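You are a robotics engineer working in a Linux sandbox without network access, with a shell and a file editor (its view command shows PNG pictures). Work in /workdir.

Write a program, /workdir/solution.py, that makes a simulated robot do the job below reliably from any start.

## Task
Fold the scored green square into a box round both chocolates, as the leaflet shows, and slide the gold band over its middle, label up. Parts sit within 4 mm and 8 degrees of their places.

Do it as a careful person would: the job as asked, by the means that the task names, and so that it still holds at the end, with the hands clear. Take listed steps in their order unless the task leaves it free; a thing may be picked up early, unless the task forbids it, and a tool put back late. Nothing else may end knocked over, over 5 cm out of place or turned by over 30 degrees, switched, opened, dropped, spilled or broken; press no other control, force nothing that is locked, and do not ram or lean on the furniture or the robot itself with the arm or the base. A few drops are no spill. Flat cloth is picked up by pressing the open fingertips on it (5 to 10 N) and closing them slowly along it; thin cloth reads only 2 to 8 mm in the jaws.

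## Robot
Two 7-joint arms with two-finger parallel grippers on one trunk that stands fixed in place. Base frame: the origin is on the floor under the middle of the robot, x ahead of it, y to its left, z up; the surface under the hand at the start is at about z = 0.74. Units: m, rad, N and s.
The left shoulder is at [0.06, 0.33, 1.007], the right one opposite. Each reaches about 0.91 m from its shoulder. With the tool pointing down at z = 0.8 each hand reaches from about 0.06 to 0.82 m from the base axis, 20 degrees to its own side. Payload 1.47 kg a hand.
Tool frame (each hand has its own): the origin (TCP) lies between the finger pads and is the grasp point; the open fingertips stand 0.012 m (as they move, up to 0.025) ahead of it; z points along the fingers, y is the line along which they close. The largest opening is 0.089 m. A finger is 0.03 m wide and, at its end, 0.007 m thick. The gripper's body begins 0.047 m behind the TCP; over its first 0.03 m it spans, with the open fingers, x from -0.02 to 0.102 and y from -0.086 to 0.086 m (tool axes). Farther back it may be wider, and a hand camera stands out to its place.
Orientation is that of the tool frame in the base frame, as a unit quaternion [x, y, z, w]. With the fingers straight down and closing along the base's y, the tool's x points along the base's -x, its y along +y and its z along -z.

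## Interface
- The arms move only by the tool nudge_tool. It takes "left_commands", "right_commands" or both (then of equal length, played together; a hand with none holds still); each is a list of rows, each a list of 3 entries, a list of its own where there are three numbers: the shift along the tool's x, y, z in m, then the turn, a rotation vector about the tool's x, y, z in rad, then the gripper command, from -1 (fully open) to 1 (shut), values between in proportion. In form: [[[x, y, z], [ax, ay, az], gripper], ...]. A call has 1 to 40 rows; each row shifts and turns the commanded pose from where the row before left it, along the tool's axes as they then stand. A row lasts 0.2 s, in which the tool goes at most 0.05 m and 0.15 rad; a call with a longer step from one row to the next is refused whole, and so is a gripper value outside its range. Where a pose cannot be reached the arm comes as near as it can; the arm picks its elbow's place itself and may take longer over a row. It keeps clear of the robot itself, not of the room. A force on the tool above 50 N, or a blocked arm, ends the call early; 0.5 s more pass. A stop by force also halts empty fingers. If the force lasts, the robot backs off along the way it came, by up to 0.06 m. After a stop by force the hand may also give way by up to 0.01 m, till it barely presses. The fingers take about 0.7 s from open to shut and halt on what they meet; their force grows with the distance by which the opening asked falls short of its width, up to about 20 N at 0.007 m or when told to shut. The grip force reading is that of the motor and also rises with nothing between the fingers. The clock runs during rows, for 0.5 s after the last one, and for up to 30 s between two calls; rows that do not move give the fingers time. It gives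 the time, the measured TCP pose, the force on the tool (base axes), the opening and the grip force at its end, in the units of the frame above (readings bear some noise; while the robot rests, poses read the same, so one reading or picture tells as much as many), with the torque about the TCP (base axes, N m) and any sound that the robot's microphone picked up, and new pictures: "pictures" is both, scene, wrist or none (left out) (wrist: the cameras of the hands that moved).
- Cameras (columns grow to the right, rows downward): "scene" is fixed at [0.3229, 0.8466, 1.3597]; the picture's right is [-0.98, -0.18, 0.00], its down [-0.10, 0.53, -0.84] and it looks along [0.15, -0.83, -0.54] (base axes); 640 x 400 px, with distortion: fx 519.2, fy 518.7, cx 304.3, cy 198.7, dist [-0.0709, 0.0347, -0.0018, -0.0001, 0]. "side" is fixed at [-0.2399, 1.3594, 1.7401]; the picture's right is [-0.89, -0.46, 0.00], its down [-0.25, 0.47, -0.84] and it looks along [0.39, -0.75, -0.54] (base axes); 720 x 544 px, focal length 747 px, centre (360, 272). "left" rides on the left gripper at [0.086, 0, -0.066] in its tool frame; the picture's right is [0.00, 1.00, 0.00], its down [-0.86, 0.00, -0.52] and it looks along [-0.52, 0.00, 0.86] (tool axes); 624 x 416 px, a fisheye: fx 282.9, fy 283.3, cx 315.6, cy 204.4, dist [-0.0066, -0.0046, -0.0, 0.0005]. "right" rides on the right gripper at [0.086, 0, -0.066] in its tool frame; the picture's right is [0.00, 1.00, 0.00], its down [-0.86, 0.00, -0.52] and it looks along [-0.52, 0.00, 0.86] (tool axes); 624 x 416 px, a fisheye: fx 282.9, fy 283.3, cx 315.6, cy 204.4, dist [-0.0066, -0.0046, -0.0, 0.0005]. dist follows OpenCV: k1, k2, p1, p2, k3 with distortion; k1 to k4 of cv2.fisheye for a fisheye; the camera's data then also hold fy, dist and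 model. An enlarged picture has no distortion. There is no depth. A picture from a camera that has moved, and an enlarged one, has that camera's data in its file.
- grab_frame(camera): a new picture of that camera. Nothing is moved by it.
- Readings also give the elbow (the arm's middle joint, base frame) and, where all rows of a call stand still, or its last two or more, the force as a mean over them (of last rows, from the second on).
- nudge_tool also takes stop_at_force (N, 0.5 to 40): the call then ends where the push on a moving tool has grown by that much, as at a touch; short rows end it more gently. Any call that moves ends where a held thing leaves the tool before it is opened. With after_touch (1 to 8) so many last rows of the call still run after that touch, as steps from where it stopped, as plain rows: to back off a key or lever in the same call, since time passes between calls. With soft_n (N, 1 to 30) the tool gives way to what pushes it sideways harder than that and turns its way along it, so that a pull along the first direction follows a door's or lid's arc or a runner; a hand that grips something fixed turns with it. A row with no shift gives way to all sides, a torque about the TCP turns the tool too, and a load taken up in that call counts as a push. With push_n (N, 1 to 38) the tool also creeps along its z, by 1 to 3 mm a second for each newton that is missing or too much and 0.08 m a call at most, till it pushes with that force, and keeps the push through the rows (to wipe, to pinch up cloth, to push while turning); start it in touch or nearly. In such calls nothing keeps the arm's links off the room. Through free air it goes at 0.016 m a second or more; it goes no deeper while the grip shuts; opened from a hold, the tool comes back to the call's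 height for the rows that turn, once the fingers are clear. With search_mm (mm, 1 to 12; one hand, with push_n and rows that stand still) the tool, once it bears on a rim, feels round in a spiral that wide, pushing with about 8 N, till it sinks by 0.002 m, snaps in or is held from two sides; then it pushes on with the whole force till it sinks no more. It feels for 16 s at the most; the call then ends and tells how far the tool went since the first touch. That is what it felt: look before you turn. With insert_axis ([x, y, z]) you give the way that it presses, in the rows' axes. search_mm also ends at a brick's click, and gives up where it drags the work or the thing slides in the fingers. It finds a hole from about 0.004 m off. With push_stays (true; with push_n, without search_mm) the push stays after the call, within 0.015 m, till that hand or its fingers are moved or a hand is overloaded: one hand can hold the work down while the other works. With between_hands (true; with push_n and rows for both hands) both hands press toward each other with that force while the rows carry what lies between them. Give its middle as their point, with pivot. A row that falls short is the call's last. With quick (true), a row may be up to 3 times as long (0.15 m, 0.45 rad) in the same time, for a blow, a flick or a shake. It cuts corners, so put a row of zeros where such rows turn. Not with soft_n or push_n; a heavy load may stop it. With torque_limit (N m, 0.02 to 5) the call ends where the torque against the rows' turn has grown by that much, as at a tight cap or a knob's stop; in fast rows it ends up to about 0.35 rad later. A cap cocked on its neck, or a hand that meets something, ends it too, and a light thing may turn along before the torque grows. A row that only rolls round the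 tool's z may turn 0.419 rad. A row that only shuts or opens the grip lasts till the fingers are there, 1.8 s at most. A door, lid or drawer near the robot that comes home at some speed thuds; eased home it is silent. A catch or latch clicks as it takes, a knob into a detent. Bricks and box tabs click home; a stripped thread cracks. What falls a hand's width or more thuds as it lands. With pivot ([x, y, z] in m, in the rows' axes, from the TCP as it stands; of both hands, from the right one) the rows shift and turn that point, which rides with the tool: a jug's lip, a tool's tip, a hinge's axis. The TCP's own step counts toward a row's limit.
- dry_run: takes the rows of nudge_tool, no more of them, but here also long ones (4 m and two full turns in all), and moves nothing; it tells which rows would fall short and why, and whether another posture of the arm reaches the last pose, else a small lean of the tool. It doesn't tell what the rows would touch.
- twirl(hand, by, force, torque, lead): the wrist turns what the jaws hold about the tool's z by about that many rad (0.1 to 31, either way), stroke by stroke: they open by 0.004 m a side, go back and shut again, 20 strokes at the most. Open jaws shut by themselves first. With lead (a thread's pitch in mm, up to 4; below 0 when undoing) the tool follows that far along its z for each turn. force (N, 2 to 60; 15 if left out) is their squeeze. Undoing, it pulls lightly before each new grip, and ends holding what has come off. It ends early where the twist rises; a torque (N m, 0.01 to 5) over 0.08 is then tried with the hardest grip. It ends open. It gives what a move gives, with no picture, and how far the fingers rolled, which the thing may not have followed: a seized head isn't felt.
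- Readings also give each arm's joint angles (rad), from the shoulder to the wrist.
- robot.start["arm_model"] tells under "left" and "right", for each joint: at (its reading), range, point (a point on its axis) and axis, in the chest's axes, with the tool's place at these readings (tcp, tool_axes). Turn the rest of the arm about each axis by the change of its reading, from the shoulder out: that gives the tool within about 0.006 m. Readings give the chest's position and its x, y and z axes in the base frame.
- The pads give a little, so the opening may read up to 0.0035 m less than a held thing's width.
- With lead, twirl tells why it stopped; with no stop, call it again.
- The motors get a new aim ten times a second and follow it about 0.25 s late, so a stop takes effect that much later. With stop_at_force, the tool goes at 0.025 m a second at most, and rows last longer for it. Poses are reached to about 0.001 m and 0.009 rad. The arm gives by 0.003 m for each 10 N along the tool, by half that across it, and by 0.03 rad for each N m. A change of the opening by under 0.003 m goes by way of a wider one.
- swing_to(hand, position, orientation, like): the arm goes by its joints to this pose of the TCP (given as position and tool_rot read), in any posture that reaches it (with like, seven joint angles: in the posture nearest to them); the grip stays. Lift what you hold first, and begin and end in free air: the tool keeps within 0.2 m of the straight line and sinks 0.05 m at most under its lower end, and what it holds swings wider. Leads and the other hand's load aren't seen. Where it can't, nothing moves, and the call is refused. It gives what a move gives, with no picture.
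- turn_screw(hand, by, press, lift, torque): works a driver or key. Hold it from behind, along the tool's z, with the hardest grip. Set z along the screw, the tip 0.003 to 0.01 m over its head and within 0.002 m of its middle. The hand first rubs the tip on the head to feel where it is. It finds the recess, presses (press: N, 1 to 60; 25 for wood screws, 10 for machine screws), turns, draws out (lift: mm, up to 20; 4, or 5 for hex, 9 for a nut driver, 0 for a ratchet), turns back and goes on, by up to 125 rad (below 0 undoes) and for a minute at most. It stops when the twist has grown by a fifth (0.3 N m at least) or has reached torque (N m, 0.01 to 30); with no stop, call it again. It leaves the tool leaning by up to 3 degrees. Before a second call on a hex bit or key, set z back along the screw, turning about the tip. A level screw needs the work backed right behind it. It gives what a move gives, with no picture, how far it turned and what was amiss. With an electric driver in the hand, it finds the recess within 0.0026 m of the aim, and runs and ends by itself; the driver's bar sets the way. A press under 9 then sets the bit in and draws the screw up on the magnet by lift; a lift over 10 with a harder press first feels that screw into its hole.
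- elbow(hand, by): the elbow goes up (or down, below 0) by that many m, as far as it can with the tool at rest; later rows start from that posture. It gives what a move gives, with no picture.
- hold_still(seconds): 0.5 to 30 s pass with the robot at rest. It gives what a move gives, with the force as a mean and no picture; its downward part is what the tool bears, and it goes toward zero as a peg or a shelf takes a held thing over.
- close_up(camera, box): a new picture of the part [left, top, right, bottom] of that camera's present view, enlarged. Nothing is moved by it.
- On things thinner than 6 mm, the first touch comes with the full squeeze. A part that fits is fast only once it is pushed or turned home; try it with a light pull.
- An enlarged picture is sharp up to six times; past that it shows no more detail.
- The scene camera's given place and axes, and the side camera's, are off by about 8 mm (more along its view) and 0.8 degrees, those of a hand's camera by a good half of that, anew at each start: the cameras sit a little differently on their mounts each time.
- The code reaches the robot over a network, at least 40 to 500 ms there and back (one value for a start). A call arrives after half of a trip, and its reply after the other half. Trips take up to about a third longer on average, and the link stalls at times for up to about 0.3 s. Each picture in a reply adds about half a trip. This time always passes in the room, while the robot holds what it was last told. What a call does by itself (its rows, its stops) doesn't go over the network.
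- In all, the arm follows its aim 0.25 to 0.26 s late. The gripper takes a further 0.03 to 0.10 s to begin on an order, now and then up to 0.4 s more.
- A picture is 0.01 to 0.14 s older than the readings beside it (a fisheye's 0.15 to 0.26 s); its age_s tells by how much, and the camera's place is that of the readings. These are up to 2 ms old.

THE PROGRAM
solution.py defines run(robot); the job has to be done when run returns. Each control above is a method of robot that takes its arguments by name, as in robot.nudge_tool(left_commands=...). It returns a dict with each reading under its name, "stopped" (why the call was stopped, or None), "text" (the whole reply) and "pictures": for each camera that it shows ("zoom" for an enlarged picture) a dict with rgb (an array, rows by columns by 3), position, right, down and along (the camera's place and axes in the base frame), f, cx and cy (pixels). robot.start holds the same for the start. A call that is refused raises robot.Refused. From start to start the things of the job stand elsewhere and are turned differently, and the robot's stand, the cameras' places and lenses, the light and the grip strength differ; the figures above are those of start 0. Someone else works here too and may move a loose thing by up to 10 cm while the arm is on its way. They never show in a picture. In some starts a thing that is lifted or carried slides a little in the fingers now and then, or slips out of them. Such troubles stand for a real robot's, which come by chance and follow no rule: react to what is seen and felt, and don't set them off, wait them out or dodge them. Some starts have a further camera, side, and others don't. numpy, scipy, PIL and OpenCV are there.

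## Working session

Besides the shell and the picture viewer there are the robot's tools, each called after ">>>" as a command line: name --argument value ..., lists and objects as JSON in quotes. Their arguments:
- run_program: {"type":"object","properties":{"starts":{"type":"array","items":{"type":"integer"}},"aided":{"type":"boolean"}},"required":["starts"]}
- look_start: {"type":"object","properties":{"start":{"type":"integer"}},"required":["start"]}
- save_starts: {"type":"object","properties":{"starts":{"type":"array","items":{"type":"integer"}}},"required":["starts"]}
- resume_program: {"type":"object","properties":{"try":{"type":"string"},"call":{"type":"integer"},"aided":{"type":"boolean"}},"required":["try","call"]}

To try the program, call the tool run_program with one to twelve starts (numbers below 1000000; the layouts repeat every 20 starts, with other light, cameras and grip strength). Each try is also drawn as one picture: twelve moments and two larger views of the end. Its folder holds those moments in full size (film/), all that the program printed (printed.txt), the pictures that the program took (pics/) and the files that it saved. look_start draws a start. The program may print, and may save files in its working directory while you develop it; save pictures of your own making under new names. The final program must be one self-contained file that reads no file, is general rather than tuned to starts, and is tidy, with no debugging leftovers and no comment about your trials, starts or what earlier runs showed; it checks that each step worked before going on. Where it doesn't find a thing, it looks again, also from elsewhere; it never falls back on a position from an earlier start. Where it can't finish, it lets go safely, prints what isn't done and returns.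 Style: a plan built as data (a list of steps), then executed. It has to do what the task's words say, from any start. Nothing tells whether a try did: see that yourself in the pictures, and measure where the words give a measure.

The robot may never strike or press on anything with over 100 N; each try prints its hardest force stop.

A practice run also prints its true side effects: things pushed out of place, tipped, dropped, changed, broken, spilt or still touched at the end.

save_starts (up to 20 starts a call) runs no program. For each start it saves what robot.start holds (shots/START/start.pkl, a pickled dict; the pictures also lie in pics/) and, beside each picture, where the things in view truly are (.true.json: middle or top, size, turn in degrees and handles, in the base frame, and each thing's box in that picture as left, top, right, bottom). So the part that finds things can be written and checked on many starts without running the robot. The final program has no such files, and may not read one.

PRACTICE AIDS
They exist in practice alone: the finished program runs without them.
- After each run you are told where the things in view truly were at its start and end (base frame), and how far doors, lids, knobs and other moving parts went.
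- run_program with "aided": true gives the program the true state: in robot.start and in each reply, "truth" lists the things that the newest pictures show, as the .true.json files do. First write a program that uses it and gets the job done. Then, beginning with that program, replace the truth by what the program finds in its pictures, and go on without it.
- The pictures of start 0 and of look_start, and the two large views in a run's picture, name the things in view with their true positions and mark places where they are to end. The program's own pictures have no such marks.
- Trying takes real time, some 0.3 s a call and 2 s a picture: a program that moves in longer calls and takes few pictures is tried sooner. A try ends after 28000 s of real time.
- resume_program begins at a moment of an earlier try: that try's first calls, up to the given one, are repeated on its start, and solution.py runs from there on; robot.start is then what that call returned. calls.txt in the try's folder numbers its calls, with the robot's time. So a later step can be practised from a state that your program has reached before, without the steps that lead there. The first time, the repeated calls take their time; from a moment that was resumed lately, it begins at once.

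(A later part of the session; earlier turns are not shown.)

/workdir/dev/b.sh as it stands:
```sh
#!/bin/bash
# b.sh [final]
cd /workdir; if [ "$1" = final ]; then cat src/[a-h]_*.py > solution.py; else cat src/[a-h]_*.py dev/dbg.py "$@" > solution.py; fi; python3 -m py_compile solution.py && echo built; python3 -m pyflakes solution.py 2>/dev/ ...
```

```bash
cd /workdir; dev/b.sh final; cp solution.py dev/final_v2.py; rm -rf dev/src_v4; cp -r src dev/src_v4; wc -l solution.py; grep -n -E 'truth|open\(|pickle|print\(|start [0-9]|run [0-9]' solution.py; awk 'length>135' solution.py | wc -l; sed -n 1,62p solution.py
```

```text
built
1465 solution.py
1450:            print(f'{step.name}: {trouble}')
1462:                    print(f'letting go: {trouble}')
1463:            print('Not done:', '; '.join(rest.name for rest in PLAN[number:]))
1465:    print('The box is folded round both chocolates, with the band on its middle.')
2
"""Fold the scored green square into a box round two chocolates and slide the gold band over it.

Lengths are in mm and angles in degrees throughout; they are converted where the robot is called.
Everything is found with the two hand cameras, by fitting the outlines of known shapes to the pictures.
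"""
from collections import namedtuple

import cv2
import numpy as np
from scipy.optimize import least_squares
from scipy.spatial.transform import Rotation as Rot

TABLE = 740.0
UP = np.array([0.0, 0.0, 1.0])
HAND = {1: 'left', -1: 'right'}
SIDES = (1, -1)


class Amiss(Exception):
    """A step has not come out as it should."""


def vec(*values):
    return np.array(values, float)


def cos(angle):
    return np.cos(np.radians(angle))


def sin(angle):
    return np.sin(np.radians(angle))


def heading(angle):
    return vec(cos(angle), sin(angle), 0)


def turn(axis, angle):
    return Rot.from_rotvec(np.asarray(axis, float) * np.radians(angle))


def nearest_half_turn(angle, near):
    """The angle, give or take half turns, that lies nearest to another."""
    return (angle - near + 90) % 180 - 90 + near


class Frame:
    """Level axes on the table; side -1 turns them by half a turn."""

    def __init__(self, x, y, yaw, side=1):
        self.origin = vec(x, y, TABLE)
        self.x = heading(yaw) * side
        self.y = np.cross(UP, self.x)
        self.axes = np.array([self.x, self.y, UP])

    def __call__(self, x, y, z):
        return self.origin + vec(x, y, z) @ self.axes

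    def local(self, point):
        return (point - self.origin) @ self.axes.T
```

>>> run_program --starts '[60,61,62,63,64,65,66,67,68,69]'

```text
start 60: the program ran to its end; ended at 1102 s after 552 calls; force stops 0; side effects: none; picture: runs/047_start60/film.png
truly, at the start (base frame, m): scored green square middle [0.494, 0.251, 0.741], turned 82.0 degrees; gold paper band middle [0.381, -0.065, 0.764], turned 91.0 degrees; round chocolate middle [0.375, -0.165, 0.749], turned 154.0 degrees; round chocolate middle [0.309, 0.045, 0.749], turned 43.0 degrees; swap trimmings board middle [0.463, -0.039, 0.743], turned -90.0 degrees; scored green square back point middle [0.422, 0.261, 0.751], turned to 16.0 degrees (shut 90.0, open 0.0); scored green square left back tab middle [0.448, 0.201, 0.746], turned to 22.0 degrees (shut 90.0, open 0.0); scored green square back wall middle [0.449, 0.257, 0.743], turned to 9.0 degrees (shut 90.0, open 0.0); scored green square left point middle [0.483, 0.17, 0.749], turned to 16.0 degrees (shut 90.0, open 0.0); scored green square left wall middle [0.486, 0.193, 0.743], turned to 8.9 degrees (shut 90.0, open 0.0); scored green square right back tab middle [0.463, 0.311, 0.746], turned to 22.0 degrees (shut 90.0, open 0.0); scored green square left front tab middle [0.524, 0.191, 0.746], turned to 22.0 degrees (shut 90.0, open 0.0); scored green square right wall middle [0.502, 0.308, 0.743], turned to 8.9 degrees (shut 90.0, open 0.0); scored green square right point middle [0.505, 0.331, 0.749], turned to 16.0 degrees (shut 90.0, open 0.0); scored green square front wall middle [0.539, 0.245, 0.743], turned to 9.0 degrees (shut 90.0, open 0.0); scored green square front point middle [0.566,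 0.241, 0.751], turned to 16.0 degrees (shut 86.0, open 0.0)
truly, at the end (base frame, m): scored green square middle [0.412, 0.308, 0.742], turned 99.0 degrees; gold paper band middle [0.413, 0.309, 0.758], turned 98.0 degrees; round chocolate middle [0.41, 0.329, 0.751], turned -170.0 degrees; round chocolate middle [0.414, 0.286, 0.751], turned 46.0 degrees; scored green square right point middle [0.407, 0.34, 0.768], turned to 85.0 degrees (shut 90.0, open 0.0); scored green square right wall middle [0.405, 0.352, 0.755], turned to 92.7 degrees (shut 90.0, open 0.0); scored green square left point middle [0.417, 0.276, 0.768], turned to 85.8 degrees (shut 90.0, open 0.0); scored green square left wall middle [0.419, 0.264, 0.755], turned to 91.8 degrees (shut 90.0, open 0.0); scored green square right back tab middle [0.377, 0.339, 0.752], turned to 89.7 degrees (shut 90.0, open 0.0); scored green square right front tab middle [0.437, 0.348, 0.752], turned to 89.7 degrees (shut 90.0, open 0.0); scored green square left front tab middle [0.448, 0.278, 0.752], turned to 89.6 degrees (shut 90.0, open 0.0); scored green square left back tab middle [0.388, 0.268, 0.752], turned to 89.7 degrees (shut 90.0, open 0.0); swap trimmings board middle [0.463, -0.039, 0.743], turned -90.0 degrees; scored green square front point middle [0.429, 0.311, 0.771], turned to 82.9 degrees (shut 86.0, open 0.0); scored green square back point middle [0.396, 0.306, 0.77], turned to 87.5 degrees (shut 90.0, open 0.0); scored green square back wall middle [0.381, 0.303, 0.755], turned to 91.0 degrees (shut 90.0, open 0.0)
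truly, parts that move: scored green square back point turns from 90 (shut) to 0 (open) degrees: 16 at the start, -4.2 to 90.6 on the way, 87.5 at the end; scored green square left back tab turns from 90 (shut) to 0 (open) degrees: 22 at the start, 22 to 143.6 on the way, 89.7 at the end; scored green square back wall turns from 90 (shut) to 0 (open) degrees: 9 at the start, 0.1 to 133.5 on the way, 91 at the end; scored green square left point turns from 90 (shut) to 0 (open) degrees: 16 at the start, 16 to 106.6 on the way, 85.8 at the end; scored green square left wall turns from 90 (shut) to 0 (open) degrees: 8.9 at the start, 3.6 to 96.3 on the way, 91.8 at the end; scored green square right back tab turns from 90 (shut) to 0 (open) degrees: 22 at the start, 22 to 144 on the way, 89.7 at the end; scored green square left front tab turns from 90 (shut) to 0 (open) degrees: 22 at the start, 22 to 140.8 on the way, 89.6 at the end; scored green square right wall turns from 90 (shut) to 0 (open) degrees: 8.9 at the start, 4.6 to 96.6 on the way, 92.7 at the end
lay in the first chocolate: the chocolate slipped out of the fingers
The box is folded round both chocolates, with the band on its middle.

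start 61: the program ran to its end; ended at 947 s after 525 calls; force stops 0; side effects: none; picture: runs/047_start61/film.png
truly, at the start (base frame, m): scored green square middle [0.492, 0.241, 0.741], turned -19.0 degrees; gold paper band middle [0.38, -0.011, 0.764], turned 38.0 degrees; round chocolate middle [0.441, -0.102, 0.755], turned 80.0 degrees; round chocolate middle [0.56, 0.046, 0.749], turned 96.0 degrees; scored green square back point middle [0.516, 0.309, 0.751], turned to 16.0 degrees (shut 90.0, open 0.0); scored green square left back tab middle [0.453, 0.295, 0.746], turned to 22.0 degrees (shut 90.0, open 0.0); scored green square back wall middle [0.507, 0.284, 0.743], turned to 9.0 degrees (shut 90.0, open 0.0); scored green square right back tab middle [0.557, 0.258, 0.746], turned to 22.0 degrees (shut 90.0, open 0.0); scored green square left point middle [0.416, 0.268, 0.749], turned to 16.0 degrees (shut 90.0, open 0.0); scored green square left wall middle [0.438, 0.26, 0.743], turned to 8.9 degrees (shut 90.0, open 0.0); scored green square right wall middle [0.547, 0.221, 0.743], turned to 8.9 degrees (shut 90.0, open 0.0); scored green square right point middle [0.569, 0.213, 0.749], turned to 16.0 degrees (shut 90.0, open 0.0); scored green square left front tab middle [0.427, 0.223, 0.746], turned to 22.0 degrees (shut 90.0, open 0.0); scored green square front wall middle [0.477, 0.197, 0.743], turned to 9.0 degrees (shut 90.0, open 0.0); scored green square right front tab middle [0.531, 0.186, 0.746], turned to 22.0 degrees (shut 90.0, open 0.0); scored green square front point middle [0.468, 0.172, 0.751], turned to 16.0 degrees (shut 86.0, open 0.0)
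truly, at the end (base frame, m): scored green square middle [0.416, 0.308, 0.742], turned -78.0 degrees; gold paper band middle [0.416, 0.308, 0.758], turned 101.0 degrees; round chocolate middle [0.419, 0.286, 0.751], turned 102.0 degrees; round chocolate middle [0.412, 0.329, 0.751], turned 68.0 degrees; scored green square left point middle [0.409, 0.34, 0.768], turned to 84.8 degrees (shut 90.0, open 0.0); scored green square left wall middle [0.407, 0.351, 0.755], turned to 92.9 degrees (shut 90.0, open 0.0); scored green square right point middle [0.423, 0.276, 0.768], turned to 87.0 degrees (shut 90.0, open 0.0); scored green square right wall middle [0.426, 0.264, 0.755], turned to 90.7 degrees (shut 90.0, open 0.0); scored green square left back tab middle [0.438, 0.349, 0.752], turned to 89.6 degrees (shut 90.0, open 0.0); scored green square left front tab middle [0.379, 0.336, 0.752], turned to 89.7 degrees (shut 90.0, open 0.0); scored green square right front tab middle [0.394, 0.266, 0.752], turned to 89.8 degrees (shut 90.0, open 0.0); scored green square right back tab middle [0.453, 0.279, 0.752], turned to 89.7 degrees (shut 90.0, open 0.0); scored green square back point middle [0.432, 0.312, 0.771], turned to 82.9 degrees (shut 90.0, open 0.0); scored green square front point middle [0.4, 0.305, 0.77], turned to 87.5 degrees (shut 86.0, open 0.0); scored green square back wall middle [0.447, 0.315, 0.755], turned to 91.0 degrees (shut 90.0, open 0.0); scored green square front wall middle [0.385, 0.301, 0.755], turned to 91.0 degrees (shut 90.0, open 0.0)
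truly, parts that move: scored green square back point turns from 90 (shut) to 0 (open) degrees: 16 at the start, 1.4 to 88.1 on the way, 82.9 at the end; scored green square left back tab turns from 90 (shut) to 0 (open) degrees: 22 at the start, 22 to 138.7 on the way, 89.6 at the end; scored green square back wall turns from 90 (shut) to 0 (open) degrees: 9 at the start, 3.8 to 128.5 on the way, 91 at the end; scored green square right back tab turns from 90 (shut) to 0 (open) degrees: 22 at the start, 22 to 138.5 on the way, 89.7 at the end; scored green square left point turns from 90 (shut) to 0 (open) degrees: 16 at the start, 16 to 109.5 on the way, 84.8 at the end; scored green square left wall turns from 90 (shut) to 0 (open) degrees: 8.9 at the start, 3.1 to 96.2 on the way, 92.9 at the end; scored green square right wall turns from 90 (shut) to 0 (open) degrees: 8.9 at the start, 3.6 to 96.2 on the way, 90.7 at the end; scored green square right point turns from 90 (shut) to 0 (open) degrees: 16 at the start, 16 to 109.2 on the way, 87 at the end
The box is folded round both chocolates, with the band on its middle.

start 62: the program ran to its end; ended at 960 s after 574 calls; force stops 0; side effects: none; picture: runs/047_start62/film.png
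truly, at the start (base frame, m): scored green square middle [0.348, 0.141, 0.741], turned 67.0 degrees; gold paper band middle [0.34, -0.015, 0.758], turned -33.0 degrees; round chocolate middle [0.389, -0.142, 0.755], turned -124.0 degrees; round chocolate middle [0.557, -0.145, 0.753], turned 67.0 degrees; scored green square right front tab middle [0.405, 0.177, 0.746], turned to 22.0 degrees (shut 90.0, open 0.0); scored green square front point middle [0.415, 0.113, 0.751], turned to 16.0 degrees (shut 86.0, open 0.0); scored green square right point middle [0.379, 0.216, 0.749], turned to 16.0 degrees (shut 90.0, open 0.0); scored green square right wall middle [0.37, 0.194, 0.743], turned to 8.9 degrees (shut 90.0, open 0.0); scored green square front wall middle [0.39, 0.123, 0.743], turned to 9.0 degrees (shut 90.0, open 0.0); scored green square right back tab middle [0.334, 0.207, 0.746], turned to 22.0 degrees (shut 90.0, open 0.0); scored green square left front tab middle [0.362, 0.075, 0.746], turned to 22.0 degrees (shut 90.0, open 0.0); scored green square back wall middle [0.306, 0.159, 0.743], turned to 9.0 degrees (shut 90.0, open 0.0); scored green square back point middle [0.281, 0.169, 0.751], turned to 16.0 degrees (shut 90.0, open 0.0); scored green square left wall middle [0.325, 0.088, 0.743], turned to 8.9 degrees (shut 90.0, open 0.0); scored green square left point middle [0.316, 0.066, 0.749], turned to 16.0 degrees (shut 90.0, open 0.0); scored green square left back tab middle [0.291, 0.105, 0.746], turned to 22.0 degrees (shut 90.0, open 0.0)
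truly, at the end (base frame, m): scored green square middle [0.422, 0.309, 0.742], turned 103.0 degrees; gold paper band middle [0.42, 0.308, 0.758], turned -79.0 degrees; round chocolate middle [0.416, 0.329, 0.751], turned -143.0 degrees; round chocolate middle [0.424, 0.289, 0.751], turned 95.0 degrees; scored green square right point middle [0.415, 0.34, 0.768], turned to 83.3 degrees (shut 90.0, open 0.0); scored green square right wall middle [0.413, 0.352, 0.755], turned to 94.3 degrees (shut 90.0, open 0.0); scored green square left point middle [0.429, 0.278, 0.768], turned to 83.8 degrees (shut 90.0, open 0.0); scored green square left wall middle [0.432, 0.266, 0.755], turned to 93.8 degrees (shut 90.0, open 0.0); scored green square left back tab middle [0.4, 0.267, 0.752], turned to 89.6 degrees (shut 90.0, open 0.0); scored green square right front tab middle [0.444, 0.35, 0.752], turned to 89.7 degrees (shut 90.0, open 0.0); scored green square right back tab middle [0.385, 0.337, 0.752], turned to 89.6 degrees (shut 90.0, open 0.0); scored green square left front tab middle [0.46, 0.281, 0.752], turned to 89.7 degrees (shut 90.0, open 0.0); scored green square front point middle [0.438, 0.312, 0.771], turned to 82.9 degrees (shut 86.0, open 0.0); scored green square back point middle [0.406, 0.305, 0.77], turned to 87.5 degrees (shut 90.0, open 0.0); scored green square back wall middle [0.391, 0.302, 0.755], turned to 91.0 degrees (shut 90.0, open 0.0); scored green square front wall middle [0.453, 0.316, 0.755], turned to 91.0 degrees (shut 90.0, open 0.0)
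truly, parts that move: scored green square right front tab turns from 90 (shut) to 0 (open) degrees: 22 at the start, 22 to 148.9 on the way, 89.7 at the end; scored green square front point turns from 86 (shut) to 0 (open) degrees: 16 at the start, -14.7 to 88.1 on the way, 82.9 at the end; scored green square right point turns from 90 (shut) to 0 (open) degrees: 16 at the start, 16 to 109.9 on the way, 83.3 at the end; scored green square right wall turns from 90 (shut) to 0 (open) degrees: 8.9 at the start, 2.8 to 96.5 on the way, 94.3 at the end; scored green square front wall turns from 90 (shut) to 0 (open) degrees: 9 at the start, 0.1 to 137.1 on the way, 91 at the end; scored green square right back tab turns from 90 (shut) to 0 (open) degrees: 22 at the start, 22 to 139.2 on the way, 89.6 at the end; scored green square left front tab turns from 90 (shut) to 0 (open) degrees: 22 at the start, 22 to 148.7 on the way, 89.7 at the end; scored green square back wall turns from 90 (shut) to 0 (open) degrees: 9 at the start, 0.5 to 130.2 on the way, 91 at the end
lay in the second chocolate: the chocolate moved while the hand came down
The box is folded round both chocolates, with the band on its middle.

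start 63: the program ran to its end; ended at 1225 s after 637 calls; force stops 0; side effects: none; picture: runs/047_start63/film.png
truly, at the start (base frame, m): scored green square middle [0.459, 0.186, 0.741], turned 7.0 degrees; gold paper band middle [0.377, 0.007, 0.764], turned 5.0 degrees; round chocolate middle [0.448, -0.154, 0.749], turned 171.0 degrees; round chocolate middle [0.46, 0.031, 0.755], turned -74.0 degrees; scored green square right back tab middle [0.509, 0.23, 0.746], turned to 22.0 degrees (shut 90.0, open 0.0); swap box leaflet middle [0.734, 0.233, 0.873], turned -73.0 degrees; scored green square right point middle [0.539, 0.195, 0.749], turned to 16.0 degrees (shut 90.0, open 0.0); scored green square back point middle [0.45, 0.258, 0.751], turned to 16.0 degrees (shut 90.0, open 0.0); scored green square right wall middle [0.516, 0.192, 0.743], turned to 8.9 degrees (shut 90.0, open 0.0); scored green square back wall middle [0.453, 0.231, 0.743], turned to 9.0 degrees (shut 90.0, open 0.0); scored green square right front tab middle [0.518, 0.154, 0.746], turned to 22.0 degrees (shut 90.0, open 0.0); scored green square left back tab middle [0.399, 0.218, 0.746], turned to 22.0 degrees (shut 90.0, open 0.0); scored green square front wall middle [0.464, 0.14, 0.743], turned to 9.0 degrees (shut 90.0, open 0.0); scored green square front point middle [0.467, 0.113, 0.751], turned to 16.0 degrees (shut 86.0, open 0.0); scored green square left wall middle [0.401, 0.179, 0.743], turned to 8.9 degrees (shut 90.0, open 0.0); scored green square left point middle [0.378, 0.177, 0.749], turned to 16.0 degrees (shut 90.0, open 0.0)
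truly, at the end (base frame, m): scored green square middle [0.418, 0.302, 0.742], turned -80.0 degrees; gold paper band middle [0.418, 0.306, 0.758], turned 100.0 degrees; round chocolate middle [0.422, 0.28, 0.751], turned -170.0 degrees; round chocolate middle [0.414, 0.326, 0.751], turned -66.0 degrees; scored green square left point middle [0.409, 0.353, 0.771], turned to 78.3 degrees (shut 90.0, open 0.0); scored green square right point middle [0.424, 0.271, 0.768], turned to 83.2 degrees (shut 90.0, open 0.0); scored green square right wall middle [0.426, 0.259, 0.754], turned to 94.4 degrees (shut 90.0, open 0.0); scored green square left wall middle [0.409, 0.354, 0.752], turned to 55.4 degrees (shut 90.0, open 0.0); scored green square left front tab middle [0.381, 0.341, 0.756], turned to 90.0 degrees (shut 90.0, open 0.0); scored green square left back tab middle [0.441, 0.351, 0.756], turned to 89.9 degrees (shut 90.0, open 0.0); scored green square right back tab middle [0.454, 0.273, 0.752], turned to 89.7 degrees (shut 90.0, open 0.0); scored green square right front tab middle [0.394, 0.262, 0.752], turned to 90.0 degrees (shut 90.0, open 0.0); scored green square back point middle [0.435, 0.305, 0.771], turned to 82.9 degrees (shut 90.0, open 0.0); scored green square front point middle [0.402, 0.3, 0.77], turned to 87.4 degrees (shut 86.0, open 0.0); scored green square back wall middle [0.45, 0.308, 0.755], turned to 91.0 degrees (shut 90.0, open 0.0); scored green square front wall middle [0.387, 0.297, 0.755], turned to 91.1 degrees (shut 90.0, open 0.0)
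truly, parts that move: scored green square right back tab turns from 90 (shut) to 0 (open) degrees: 22 at the start, 22 to 139.2 on the way, 89.7 at the end; scored green square right point turns from 90 (shut) to 0 (open) degrees: 16 at the start, 16 to 105.6 on the way, 83.2 at the end; scored green square back point turns from 90 (shut) to 0 (open) degrees: 16 at the start, -0.4 to 88.1 on the way, 82.9 at the end; scored green square right wall turns from 90 (shut) to 0 (open) degrees: 8.9 at the start, 3.2 to 96.3 on the way, 94.4 at the end; scored green square back wall turns from 90 (shut) to 0 (open) degrees: 9 at the start, 2.3 to 129.2 on the way, 91 at the end; scored green square right front tab turns from 90 (shut) to 0 (open) degrees: 22 at the start, 22 to 142.8 on the way, 90 at the end; scored green square left back tab turns from 90 (shut) to 0 (open) degrees: 22 at the start, 22 to 139.1 on the way, 89.9 at the end; scored green square front wall turns from 90 (shut) to 0 (open) degrees: 9 at the start, 2.5 to 132.6 on the way, 91.1 at the end
square the ends and check the box: the walls do not stand square
square the ends and check the box: the walls do not stand square
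square the ends and check the box: the walls do not stand square
square the ends and check the box: the walls do not stand square
Not done: square the ends and check the box; take the right hand away; take the left hand away

start 64: the program ran to its end; ended at 925 s after 553 calls; force stops 0; side effects: none; picture: runs/047_start64/film.png
truly, at the start (base frame, m): scored green square middle [0.31, 0.282, 0.741], turned 45.0 degrees; gold paper band middle [0.389, 0.07, 0.762], turned -9.0 degrees; round chocolate middle [0.346, 0.169, 0.749], turned -161.0 degrees; round chocolate middle [0.505, -0.127, 0.752], turned 39.0 degrees; swap trimmings board middle [0.402, -0.045, 0.743], turned -97.0 degrees; scored green square right point middle [0.367, 0.34, 0.749], turned to 16.0 degrees (shut 90.0, open 0.0); scored green square right back tab middle [0.321, 0.349, 0.746], turned to 22.0 degrees (shut 90.0, open 0.0); scored green square right wall middle [0.35, 0.323, 0.743], turned to 8.9 degrees (shut 90.0, open 0.0); scored green square right front tab middle [0.376, 0.295, 0.746], turned to 22.0 degrees (shut 90.0, open 0.0); scored green square back point middle [0.258, 0.334, 0.751], turned to 16.0 degrees (shut 90.0, open 0.0); scored green square back wall middle [0.277, 0.314, 0.743], turned to 9.0 degrees (shut 90.0, open 0.0); scored green square front point middle [0.362, 0.231, 0.751], turned to 16.0 degrees (shut 86.0, open 0.0); scored green square front wall middle [0.342, 0.25, 0.743], turned to 9.0 degrees (shut 90.0, open 0.0); scored green square left back tab middle [0.243, 0.27, 0.746], turned to 22.0 degrees (shut 90.0, open 0.0); scored green square left front tab middle [0.298, 0.216, 0.746], turned to 22.0 degrees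 (shut 90.0, open 0.0); scored green square left wall middle [0.269, 0.241, 0.743], turned to 8.9 degrees (shut 90.0, open 0.0)
truly, at the end (base frame, m): scored green square middle [0.417, 0.309, 0.742], turned 104.0 degrees; gold paper band middle [0.416, 0.308, 0.758], turned 103.0 degrees; round chocolate middle [0.411, 0.33, 0.751], turned -100.0 degrees; round chocolate middle [0.421, 0.287, 0.751], turned 63.0 degrees; scored green square right point middle [0.409, 0.34, 0.768], turned to 84.0 degrees (shut 90.0, open 0.0); scored green square right wall middle [0.406, 0.351, 0.755], turned to 93.5 degrees (shut 90.0, open 0.0); scored green square left point middle [0.425, 0.276, 0.768], turned to 87.7 degrees (shut 90.0, open 0.0); scored green square left wall middle [0.428, 0.265, 0.755], turned to 90.0 degrees (shut 90.0, open 0.0); scored green square right front tab middle [0.437, 0.351, 0.752], turned to 89.7 degrees (shut 90.0, open 0.0); scored green square left back tab middle [0.396, 0.266, 0.753], turned to 89.9 degrees (shut 90.0, open 0.0); scored green square right back tab middle [0.378, 0.336, 0.752], turned to 89.8 degrees (shut 90.0, open 0.0); scored green square left front tab middle [0.455, 0.281, 0.753], turned to 89.7 degrees (shut 90.0, open 0.0); scored green square front point middle [0.433, 0.313, 0.771], turned to 82.9 degrees (shut 86.0, open 0.0); scored green square back point middle [0.401, 0.305, 0.77], turned to 87.4 degrees (shut 90.0, open 0.0); swap trimmings board middle [0.402, -0.045, 0.743], turned -97.0 degrees; scored green square front wall middle [0.447, 0.316, 0.755], turned to 91.0 degrees (shut 90.0, open 0.0)
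truly, parts that move: scored green square right point turns from 90 (shut) to 0 (open) degrees: 16 at the start, 16 to 109.7 on the way, 84 at the end; scored green square right back tab turns from 90 (shut) to 0 (open) degrees: 22 at the start, 22 to 146.4 on the way, 89.8 at the end; scored green square right wall turns from 90 (shut) to 0 (open) degrees: 8.9 at the start, 4.9 to 96.1 on the way, 93.5 at the end; scored green square right front tab turns from 90 (shut) to 0 (open) degrees: 22 at the start, 22 to 142.3 on the way, 89.7 at the end; scored green square back point turns from 90 (shut) to 0 (open) degrees: 16 at the start, -11.8 to 90.5 on the way, 87.4 at the end; scored green square back wall turns from 90 (shut) to 0 (open) degrees: 9 at the start, 4.9 to 136.2 on the way, 91 at the end; scored green square front point turns from 86 (shut) to 0 (open) degrees: 16 at the start, -6.8 to 87.8 on the way, 82.9 at the end; scored green square front wall turns from 90 (shut) to 0 (open) degrees: 9 at the start, 4.6 to 132 on the way, 91 at the end
The box is folded round both chocolates, with the band on its middle.

start 65: the program ran to its end; ended at 1039 s after 545 calls; force stops 0; side effects: none; picture: runs/047_start65/film.png
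truly, at the start (base frame, m): scored green square middle [0.312, 0.187, 0.741], turned -146.0 degrees; gold paper band middle [0.328, -0.185, 0.764], turned 168.0 degrees; round chocolate middle [0.517, -0.143, 0.753], turned -176.0 degrees; round chocolate middle [0.506, 0.005, 0.749], turned 64.0 degrees; scored green square back point middle [0.353, 0.127, 0.751], turned to 16.0 degrees (shut 90.0, open 0.0); scored green square left back tab middle [0.38, 0.186, 0.746], turned to 22.0 degrees (shut 90.0, open 0.0); scored green square left point middle [0.379, 0.233, 0.749], turned to 16.0 degrees (shut 90.0, open 0.0); scored green square back wall middle [0.338, 0.149, 0.743], turned to 9.0 degrees (shut 90.0, open 0.0); scored green square left wall middle [0.36, 0.219, 0.743], turned to 8.9 degrees (shut 90.0, open 0.0); swap trimmings board middle [0.41, -0.156, 0.743], turned -93.0 degrees; scored green square left front tab middle [0.336, 0.25, 0.746], turned to 22.0 degrees (shut 90.0, open 0.0); scored green square right back tab middle [0.288, 0.124, 0.746], turned to 22.0 degrees (shut 90.0, open 0.0); swap box leaflet middle [0.702, 0.138, 0.873], turned -79.0 degrees; scored green square front wall middle [0.287, 0.225, 0.743], turned to 9.0 degrees (shut 90.0, open 0.0); scored green square right wall middle [0.264, 0.154, 0.743], turned to 8.9 degrees (shut 90.0, open 0.0); scored green square front point middle [0.271, 0.247, 0.751], turned to 16.0 degrees (shut 86.0, open 0.0)
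truly, at the end (base frame, m): scored green square middle [0.416, 0.308, 0.742], turned -80.0 degrees; gold paper band middle [0.417, 0.309, 0.758], turned 100.0 degrees; round chocolate middle [0.419, 0.286, 0.751], turned -156.0 degrees; round chocolate middle [0.411, 0.329, 0.751], turned 60.0 degrees; scored green square left point middle [0.41, 0.34, 0.768], turned to 84.7 degrees (shut 90.0, open 0.0); scored green square left wall middle [0.408, 0.352, 0.755], turned to 93.0 degrees (shut 90.0, open 0.0); scored green square right point middle [0.422, 0.276, 0.768], turned to 85.2 degrees (shut 90.0, open 0.0); scored green square right wall middle [0.424, 0.264, 0.755], turned to 92.4 degrees (shut 90.0, open 0.0); scored green square left back tab middle [0.439, 0.349, 0.752], turned to 89.8 degrees (shut 90.0, open 0.0); scored green square left front tab middle [0.379, 0.337, 0.752], turned to 89.7 degrees (shut 90.0, open 0.0); scored green square right front tab middle [0.392, 0.267, 0.752], turned to 89.8 degrees (shut 90.0, open 0.0); scored green square right back tab middle [0.452, 0.278, 0.752], turned to 89.8 degrees (shut 90.0, open 0.0); scored green square back point middle [0.432, 0.311, 0.771], turned to 82.9 degrees (shut 90.0, open 0.0); scored green square front point middle [0.4, 0.305, 0.77], turned to 87.5 degrees (shut 86.0, open 0.0); scored green square back wall middle [0.447, 0.314, 0.755], turned to 91.0 degrees (shut 90.0, open 0.0); scored green square front wall middle [0.385, 0.302, 0.755], turned to 91.0 degrees (shut 90.0, open 0.0)
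truly, parts that move: scored green square back point turns from 90 (shut) to 0 (open) degrees: 16 at the start, -12.5 to 87.8 on the way, 82.9 at the end; scored green square left back tab turns from 90 (shut) to 0 (open) degrees: 22 at the start, 22 to 146.1 on the way, 89.8 at the end; scored green square left point turns from 90 (shut) to 0 (open) degrees: 16 at the start, 16 to 111 on the way, 84.7 at the end; scored green square back wall turns from 90 (shut) to 0 (open) degrees: 9 at the start, 4 to 134.8 on the way, 91 at the end; scored green square left wall turns from 90 (shut) to 0 (open) degrees: 8.9 at the start, 4.5 to 96.1 on the way, 93 at the end; scored green square left front tab turns from 90 (shut) to 0 (open) degrees: 22 at the start, 22 to 143.1 on the way, 89.7 at the end; scored green square right back tab turns from 90 (shut) to 0 (open) degrees: 22 at the start, 22 to 146.3 on the way, 89.8 at the end; scored green square front wall turns from 90 (shut) to 0 (open) degrees: 9 at the start, 4.2 to 133.4 on the way, 91 at the end
The box is folded round both chocolates, with the band on its middle.

start 66: the program ran to its end; ended at 1175 s after 570 calls; force stops 0; side effects: none; picture: runs/047_start66/film.png
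truly, at the start (base frame, m): scored green square middle [0.468, 0.176, 0.741], turned -175.0 degrees; gold paper band middle [0.353, -0.163, 0.764], turned 150.0 degrees; round chocolate middle [0.588, -0.118, 0.749], turned -153.0 degrees; round chocolate middle [0.355, -0.019, 0.755], turned 0.0 degrees; scored green square front point middle [0.462, 0.249, 0.751], turned to 16.0 degrees (shut 86.0, open 0.0); scored green square left front tab middle [0.52, 0.219, 0.746], turned to 22.0 degrees (shut 90.0, open 0.0); scored green square front wall middle [0.464, 0.222, 0.743], turned to 9.0 degrees (shut 90.0, open 0.0); scored green square left point middle [0.549, 0.183, 0.749], turned to 16.0 degrees (shut 90.0, open 0.0); scored green square left wall middle [0.525, 0.181, 0.743], turned to 8.9 degrees (shut 90.0, open 0.0); scored green square left back tab middle [0.526, 0.142, 0.746], turned to 22.0 degrees (shut 90.0, open 0.0); scored green square right front tab middle [0.409, 0.21, 0.746], turned to 22.0 degrees (shut 90.0, open 0.0); scored green square back wall middle [0.471, 0.131, 0.743], turned to 9.0 degrees (shut 90.0, open 0.0); scored green square back point middle [0.474, 0.103, 0.751], turned to 16.0 degrees (shut 90.0, open 0.0); scored green square right wall middle [0.41, 0.171, 0.743], turned to 8.9 degrees (shut 90.0, open 0.0); scored green square right point middle [0.387, 0.169, 0.749], turned to 16.0 degrees (shut 90.0, open 0.0); scored green square right back tab middle [0.416, 0.133, 0.746], turned to 22.0 degrees (shut 90.0, open 0.0)
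truly, at the end (base frame, m): scored green square middle [0.419, 0.311, 0.742], turned 105.0 degrees; gold paper band middle [0.42, 0.311, 0.758], turned 105.0 degrees; round chocolate middle [0.423, 0.289, 0.751], turned -83.0 degrees; round chocolate middle [0.414, 0.33, 0.751], turned 3.0 degrees; scored green square right point middle [0.411, 0.342, 0.768], turned to 83.9 degrees (shut 90.0, open 0.0); scored green square right wall middle [0.408, 0.354, 0.755], turned to 93.7 degrees (shut 90.0, open 0.0); scored green square left point middle [0.428, 0.28, 0.768], turned to 86.4 degrees (shut 90.0, open 0.0); scored green square left wall middle [0.431, 0.268, 0.755], turned to 91.3 degrees (shut 90.0, open 0.0); scored green square right front tab middle [0.439, 0.354, 0.752], turned to 89.8 degrees (shut 90.0, open 0.0); scored green square left back tab middle [0.4, 0.269, 0.752], turned to 89.7 degrees (shut 90.0, open 0.0); scored green square right back tab middle [0.381, 0.337, 0.752], turned to 89.6 degrees (shut 90.0, open 0.0); scored green square left front tab middle [0.458, 0.285, 0.752], turned to 89.9 degrees (shut 90.0, open 0.0); scored green square front point middle [0.435, 0.316, 0.771], turned to 82.9 degrees (shut 86.0, open 0.0); scored green square back point middle [0.404, 0.307, 0.77], turned to 87.5 degrees (shut 90.0, open 0.0); scored green square front wall middle [0.45, 0.32, 0.755], turned to 91.0 degrees (shut 90.0, open 0.0); scored green square back wall middle [0.389, 0.303, 0.755], turned to 91.0 degrees (shut 90.0, open 0.0)
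truly, parts that move: scored green square front point turns from 86 (shut) to 0 (open) degrees: 16 at the start, -9.7 to 89.6 on the way, 82.9 at the end; scored green square left front tab turns from 90 (shut) to 0 (open) degrees: 22 at the start, 22 to 149.4 on the way, 89.9 at the end; scored green square front wall turns from 90 (shut) to 0 (open) degrees: 9 at the start, 2.4 to 137.6 on the way, 91 at the end; scored green square left point turns from 90 (shut) to 0 (open) degrees: 16 at the start, 16 to 110.2 on the way, 86.4 at the end; scored green square left wall turns from 90 (shut) to 0 (open) degrees: 8.9 at the start, 2.4 to 96.4 on the way, 91.3 at the end; scored green square left back tab turns from 90 (shut) to 0 (open) degrees: 22 at the start, 22 to 140.2 on the way, 89.7 at the end; scored green square right front tab turns from 90 (shut) to 0 (open) degrees: 22 at the start, 22 to 149.3 on the way, 89.8 at the end; scored green square back wall turns from 90 (shut) to 0 (open) degrees: 9 at the start, 2.8 to 130.8 on the way, 91 at the end
The box is folded round both chocolates, with the band on its middle.

start 67: the program ran to its end; ended at 1061 s after 581 calls; force stops 0; side effects: none; picture: runs/047_start67/film.png
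truly, at the start (base frame, m): scored green square middle [0.474, 0.136, 0.741], turned -160.0 degrees; gold paper band middle [0.367, 0.048, 0.764], turned 23.0 degrees; round chocolate middle [0.594, -0.103, 0.749], turned 154.0 degrees; round chocolate middle [0.482, -0.188, 0.749], turned -28.0 degrees; scored green square front point middle [0.45, 0.205, 0.751], turned to 16.0 degrees (shut 86.0, open 0.0); scored green square right front tab middle [0.409, 0.154, 0.746], turned to 22.0 degrees (shut 90.0, open 0.0); scored green square right point middle [0.398, 0.109, 0.749], turned to 16.0 degrees (shut 90.0, open 0.0); scored green square front wall middle [0.459, 0.179, 0.743], turned to 9.0 degrees (shut 90.0, open 0.0); scored green square right wall middle [0.42, 0.117, 0.743], turned to 8.9 degrees (shut 90.0, open 0.0); swap trimmings board middle [0.449, -0.032, 0.743], turned -91.0 degrees; scored green square right back tab middle [0.435, 0.081, 0.746], turned to 22.0 degrees (shut 90.0, open 0.0); scored green square left front tab middle [0.513, 0.191, 0.746], turned to 22.0 degrees (shut 90.0, open 0.0); scored green square back wall middle [0.49, 0.093, 0.743], turned to 9.0 degrees (shut 90.0, open 0.0); scored green square back point middle [0.499, 0.068, 0.751], turned to 16.0 degrees (shut 90.0, open 0.0); scored green square left wall middle [0.529, 0.156, 0.743], turned to 8.9 degrees (shut 90.0, open 0.0); scored green square left point middle [0.551, 0.164, 0.749], turned to 16.0 degrees (shut 90.0, open 0.0)
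truly, at the end (base frame, m): scored green square middle [0.417, 0.307, 0.742], turned -76.0 degrees; gold paper band middle [0.416, 0.305, 0.758], turned 103.0 degrees; round chocolate middle [0.412, 0.328, 0.751], turned -162.0 degrees; round chocolate middle [0.421, 0.287, 0.751], turned -3.0 degrees; scored green square left point middle [0.409, 0.339, 0.768], turned to 85.6 degrees (shut 90.0, open 0.0); scored green square right point middle [0.425, 0.275, 0.768], turned to 87.1 degrees (shut 90.0, open 0.0); scored green square left wall middle [0.406, 0.35, 0.755], turned to 92.0 degrees (shut 90.0, open 0.0); scored green square right wall middle [0.427, 0.263, 0.755], turned to 90.6 degrees (shut 90.0, open 0.0); scored green square right front tab middle [0.396, 0.265, 0.752], turned to 89.7 degrees (shut 90.0, open 0.0); scored green square left back tab middle [0.438, 0.349, 0.752], turned to 89.6 degrees (shut 90.0, open 0.0); scored green square left front tab middle [0.379, 0.335, 0.752], turned to 89.7 degrees (shut 90.0, open 0.0); scored green square right back tab middle [0.455, 0.279, 0.752], turned to 89.6 degrees (shut 90.0, open 0.0); swap trimmings board middle [0.449, -0.032, 0.743], turned -91.0 degrees; scored green square back point middle [0.433, 0.311, 0.771], turned to 82.9 degrees (shut 90.0, open 0.0); scored green square front point middle [0.401, 0.303, 0.77], turned to 87.5 degrees (shut 86.0, open 0.0); scored green square back wall middle [0.448, 0.315, 0.755], turned to 91.0 degrees (shut 90.0, open 0.0)
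truly, parts that move: scored green square front point turns from 86 (shut) to 0 (open) degrees: 16 at the start, -9.4 to 90.4 on the way, 87.5 at the end; scored green square right front tab turns from 90 (shut) to 0 (open) degrees: 22 at the start, 22 to 143.9 on the way, 89.7 at the end; scored green square right point turns from 90 (shut) to 0 (open) degrees: 16 at the start, 16 to 108.4 on the way, 87.1 at the end; scored green square front wall turns from 90 (shut) to 0 (open) degrees: 9 at the start, 0.8 to 133.2 on the way, 91 at the end; scored green square right wall turns from 90 (shut) to 0 (open) degrees: 8.9 at the start, 4.2 to 96.4 on the way, 90.6 at the end; scored green square right back tab turns from 90 (shut) to 0 (open) degrees: 22 at the start, 22 to 135.6 on the way, 89.6 at the end; scored green square left front tab turns from 90 (shut) to 0 (open) degrees: 22 at the start, 22 to 143.5 on the way, 89.7 at the end; scored green square back wall turns from 90 (shut) to 0 (open) degrees: 9 at the start, 0.5 to 125.3 on the way, 91 at the end
The box is folded round both chocolates, with the band on its middle.

start 68: the program ran to its end; ended at 1048 s after 536 calls; force stops 0; side effects: none; picture: runs/047_start68/film.png
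truly, at the start (base frame, m): scored green square middle [0.493, 0.22, 0.741], turned -122.0 degrees; gold paper band middle [0.605, 0.116, 0.761], turned -39.0 degrees; round chocolate middle [0.445, 0.052, 0.755], turned 18.0 degrees; round chocolate middle [0.596, 0.371, 0.749], turned 99.0 degrees; swap trimmings board middle [0.488, 0.026, 0.743], turned -104.0 degrees; scored green square front point middle [0.431, 0.259, 0.751], turned to 16.0 degrees (shut 86.0, open 0.0); scored green square right point middle [0.45, 0.151, 0.749], turned to 16.0 degrees (shut 90.0, open 0.0); scored green square front wall middle [0.454, 0.244, 0.743], turned to 9.0 degrees (shut 90.0, open 0.0); scored green square right front tab middle [0.431, 0.194, 0.746], turned to 22.0 degrees (shut 90.0, open 0.0); scored green square right back tab middle [0.496, 0.153, 0.746], turned to 22.0 degrees (shut 90.0, open 0.0); scored green square left front tab middle [0.489, 0.288, 0.746], turned to 22.0 degrees (shut 90.0, open 0.0); scored green square right wall middle [0.462, 0.171, 0.743], turned to 8.9 degrees (shut 90.0, open 0.0); scored green square back point middle [0.555, 0.182, 0.751], turned to 16.0 degrees (shut 90.0, open 0.0); scored green square left point middle [0.536, 0.289, 0.749], turned to 16.0 degrees (shut 90.0, open 0.0); scored green square left wall middle [0.523, 0.27, 0.743], turned to 8.9 degrees (shut 90.0, open 0.0); scored green square back wall middle [0.532, 0.196, 0.743], turned to 9.0 degrees (shut 90.0, open 0.0)
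truly, at the end (base frame, m): scored green square middle [0.413, 0.304, 0.742], turned -79.0 degrees; gold paper band middle [0.414, 0.305, 0.758], turned -80.0 degrees; round chocolate middle [0.415, 0.282, 0.751], turned 43.0 degrees; round chocolate middle [0.41, 0.325, 0.751], turned 54.0 degrees; swap trimmings board middle [0.488, 0.026, 0.743], turned -104.0 degrees; scored green square right point middle [0.419, 0.272, 0.768], turned to 85.5 degrees (shut 90.0, open 0.0); scored green square right wall middle [0.422, 0.26, 0.755], turned to 92.2 degrees (shut 90.0, open 0.0); scored green square left point middle [0.408, 0.335, 0.768], turned to 82.8 degrees (shut 90.0, open 0.0); scored green square left wall middle [0.405, 0.347, 0.755], turned to 94.7 degrees (shut 90.0, open 0.0); scored green square right back tab middle [0.45, 0.275, 0.752], turned to 89.7 degrees (shut 90.0, open 0.0); scored green square right front tab middle [0.39, 0.263, 0.752], turned to 89.8 degrees (shut 90.0, open 0.0); scored green square left back tab middle [0.437, 0.344, 0.752], turned to 89.5 degrees (shut 90.0, open 0.0); scored green square left front tab middle [0.377, 0.333, 0.752], turned to 89.7 degrees (shut 90.0, open 0.0); scored green square back point middle [0.43, 0.307, 0.771], turned to 82.9 degrees (shut 90.0, open 0.0); scored green square front point middle [0.397, 0.301, 0.77], turned to 87.5 degrees (shut 86.0, open 0.0); scored green square back wall middle [0.445, 0.31, 0.755], turned to 91.0 degrees (shut 90.0, open 0.0)
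truly, parts that move: scored green square front point turns from 86 (shut) to 0 (open) degrees: 16 at the start, 1.2 to 91 on the way, 87.5 at the end; scored green square right point turns from 90 (shut) to 0 (open) degrees: 16 at the start, 16 to 108.8 on the way, 85.5 at the end; scored green square front wall turns from 90 (shut) to 0 (open) degrees: 9 at the start, 2.1 to 129.4 on the way, 91 at the end; scored green square right front tab turns from 90 (shut) to 0 (open) degrees: 22 at the start, 22 to 138.9 on the way, 89.8 at the end; scored green square right back tab turns from 90 (shut) to 0 (open) degrees: 22 at the start, 22 to 134.4 on the way, 89.7 at the end; scored green square left front tab turns from 90 (shut) to 0 (open) degrees: 22 at the start, 22 to 139.1 on the way, 89.7 at the end; scored green square right wall turns from 90 (shut) to 0 (open) degrees: 8.9 at the start, 2.9 to 96.4 on the way, 92.2 at the end; scored green square back point turns from 90 (shut) to 0 (open) degrees: 16 at the start, 8.6 to 88 on the way, 82.9 at the end
The box is folded round both chocolates, with the band on its middle.

start 69: the program ran to its end; ended at 1023 s after 592 calls; force stops 0; side effects: none; picture: runs/047_start69/film.png
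truly, at the start (base frame, m): scored green square middle [0.418, 0.191, 0.741], turned 173.0 degrees; gold paper band middle [0.534, 0.031, 0.758], turned 35.0 degrees; round chocolate middle [0.64, -0.218, 0.749], turned -166.0 degrees; round chocolate middle [0.608, -0.099, 0.749], turned -47.0 degrees; scored green square back point middle [0.409, 0.118, 0.751], turned to 16.0 degrees (shut 90.0, open 0.0); swap trimmings board middle [0.439, -0.156, 0.743], turned -89.0 degrees; scored green square left back tab middle [0.468, 0.146, 0.746], turned to 22.0 degrees (shut 90.0, open 0.0); scored green square back wall middle [0.413, 0.145, 0.743], turned to 9.0 degrees (shut 90.0, open 0.0); scored green square left point middle [0.498, 0.181, 0.749], turned to 16.0 degrees (shut 90.0, open 0.0); scored green square left wall middle [0.475, 0.184, 0.743], turned to 8.9 degrees (shut 90.0, open 0.0); scored green square left front tab middle [0.477, 0.223, 0.746], turned to 22.0 degrees (shut 90.0, open 0.0); scored green square right back tab middle [0.358, 0.159, 0.746], turned to 22.0 degrees (shut 90.0, open 0.0); scored green square front wall middle [0.423, 0.236, 0.743], turned to 9.0 degrees (shut 90.0, open 0.0); scored green square front point middle [0.426, 0.263, 0.751], turned to 16.0 degrees (shut 86.0, open 0.0); scored green square right wall middle [0.36, 0.197, 0.743], turned to 8.9 degrees (shut 90.0, open 0.0); scored green square right point middle [0.337, 0.2, 0.749], turned to 16.0 degrees (shut 90.0, open 0.0)
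truly, at the end (base frame, m): scored green square middle [0.42, 0.309, 0.742], turned 107.0 degrees; gold paper band middle [0.419, 0.311, 0.758], turned 107.0 degrees; round chocolate middle [0.426, 0.288, 0.751], turned -94.0 degrees; round chocolate middle [0.414, 0.33, 0.751], turned 28.0 degrees; scored green square right point middle [0.41, 0.341, 0.768], turned to 86.3 degrees (shut 90.0, open 0.0); scored green square right wall middle [0.407, 0.352, 0.755], turned to 91.4 degrees (shut 90.0, open 0.0); scored green square left point middle [0.429, 0.279, 0.768], turned to 84.9 degrees (shut 90.0, open 0.0); scored green square left wall middle [0.433, 0.267, 0.755], turned to 92.7 degrees (shut 90.0, open 0.0); scored green square right front tab middle [0.439, 0.353, 0.752], turned to 89.6 degrees (shut 90.0, open 0.0); scored green square left back tab middle [0.401, 0.266, 0.752], turned to 89.7 degrees (shut 90.0, open 0.0); scored green square right back tab middle [0.38, 0.335, 0.752], turned to 89.7 degrees (shut 90.0, open 0.0); scored green square left front tab middle [0.459, 0.284, 0.752], turned to 89.5 degrees (shut 90.0, open 0.0); scored green square front point middle [0.436, 0.314, 0.771], turned to 82.9 degrees (shut 86.0, open 0.0); scored green square back point middle [0.404, 0.305, 0.77], turned to 87.5 degrees (shut 90.0, open 0.0); scored green square front wall middle [0.45, 0.319, 0.755], turned to 90.9 degrees (shut 90.0, open 0.0); scored green square back wall middle [0.39, 0.3, 0.755], turned to 91.0 degrees (shut 90.0, open 0.0)
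truly, parts that move: scored green square back point turns from 90 (shut) to 0 (open) degrees: 16 at the start, 0.8 to 90 on the way, 87.5 at the end; scored green square left back tab turns from 90 (shut) to 0 (open) degrees: 22 at the start, 22 to 139.9 on the way, 89.7 at the end; scored green square back wall turns from 90 (shut) to 0 (open) degrees: 9 at the start, 2.9 to 130.1 on the way, 91 at the end; scored green square left point turns from 90 (shut) to 0 (open) degrees: 16 at the start, 16 to 109.6 on the way, 84.9 at the end; scored green square left wall turns from 90 (shut) to 0 (open) degrees: 8.9 at the start, 4.5 to 96.4 on the way, 92.7 at the end; scored green square left front tab turns from 90 (shut) to 0 (open) degrees: 22 at the start, 22 to 132.6 on the way, 89.5 at the end; scored green square right back tab turns from 90 (shut) to 0 (open) degrees: 22 at the start, 22 to 139.7 on the way, 89.7 at the end; scored green square front wall turns from 90 (shut) to 0 (open) degrees: 9 at the start, 3.1 to 122 on the way, 90.9 at the end
slide the band on: the fingers missed the band
The box is folded round both chocolates, with the band on its middle.
```

View /workdir/runs/047_start63/film.png

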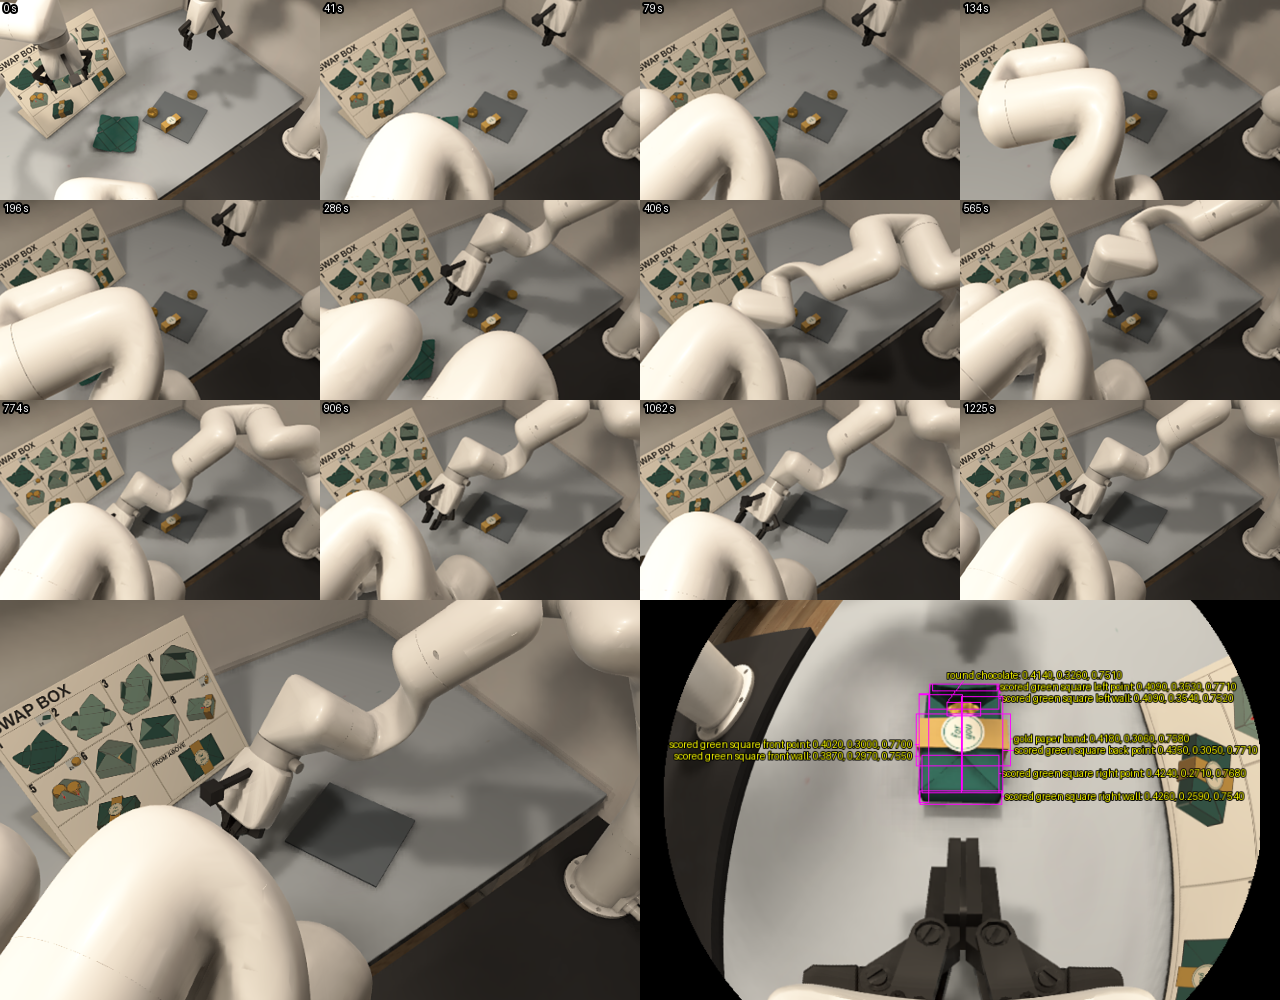

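```bash
cd /workdir; ls runs/047_start63/pics/*.png | tail -42 | xargs -n1 basename | tr '\n' ' '; ls dev
```

```text
401_left.png 409_left.png 411_right.png 420_right.png 435_right.png 445_left.png 447_right.png 456_right.png 481_left.png 483_right.png 487_left.png 489_right.png 504_left.png 507_right.png 514_right.png 517_right.png 530_right.png 534_right.png 541_left.png 543_right.png 567_left.png 569_right.png 573_left.png 575_right.png 582_left.png 584_right.png 590_left.png 592_right.png 612_left.png 614_right.png 616_left.png 618_right.png 638_left.png 640_right.png 642_left.png 644_right.png 665_left.png 667_right.png 669_left.png 671_right.png 691_left.png 693_right.png b.sh
base.py
ch.py
dbg.py
e1.py
e2.py
e3.py
e4.py
e5.py
e6.py
e7.py
e8.py
e9.py
ed.py
fake.py
final_v1.py
final_v2.py
fitgeo.py
grid.py
k1.py
kin.py
layouts.py
leaf.png
lib.py
lib2.py
lib3.py
lib4.py
lib5.py
lw.py
m.png
measure_card.py
mk.sh
mont.py
pic.py
pl.py
post.py
reach.py
rect.py
sl.py
sq.py
src_v2
src_v3
src_v4
stuck.py
sum.py
t.png
t1.py
t2.py
t3.py
vt.py
x1.py
```

```bash
cd /workdir; python3 - <<'E'
import cv2, numpy as np
fs='445_left 481_left 487_left 504_left 541_left 567_left 573_left 582_left 590_left 612_left 616_left 638_left 642_left 691_left 592_right 614_right'.split()
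T=[]
for f in fs:
    im=cv2.imread(f'runs/047_start63/pics/{f}.png')[60:330,170:470]
    im=cv2.resize(im,(320,288),interpolation=cv2.INTER_CUBIC); im=(255*(im/255.)**0.6).astype(np.uint8)
    cv2.putText(im,f,(4,14),0,0.5,(0,0,255),1); T.append(im)
cv2.imwrite('dev/m.png',np.vstack([np.hstack(T[i:i+4]) for i in range(0,16,4)]))
E
```

```text
(no output)
```

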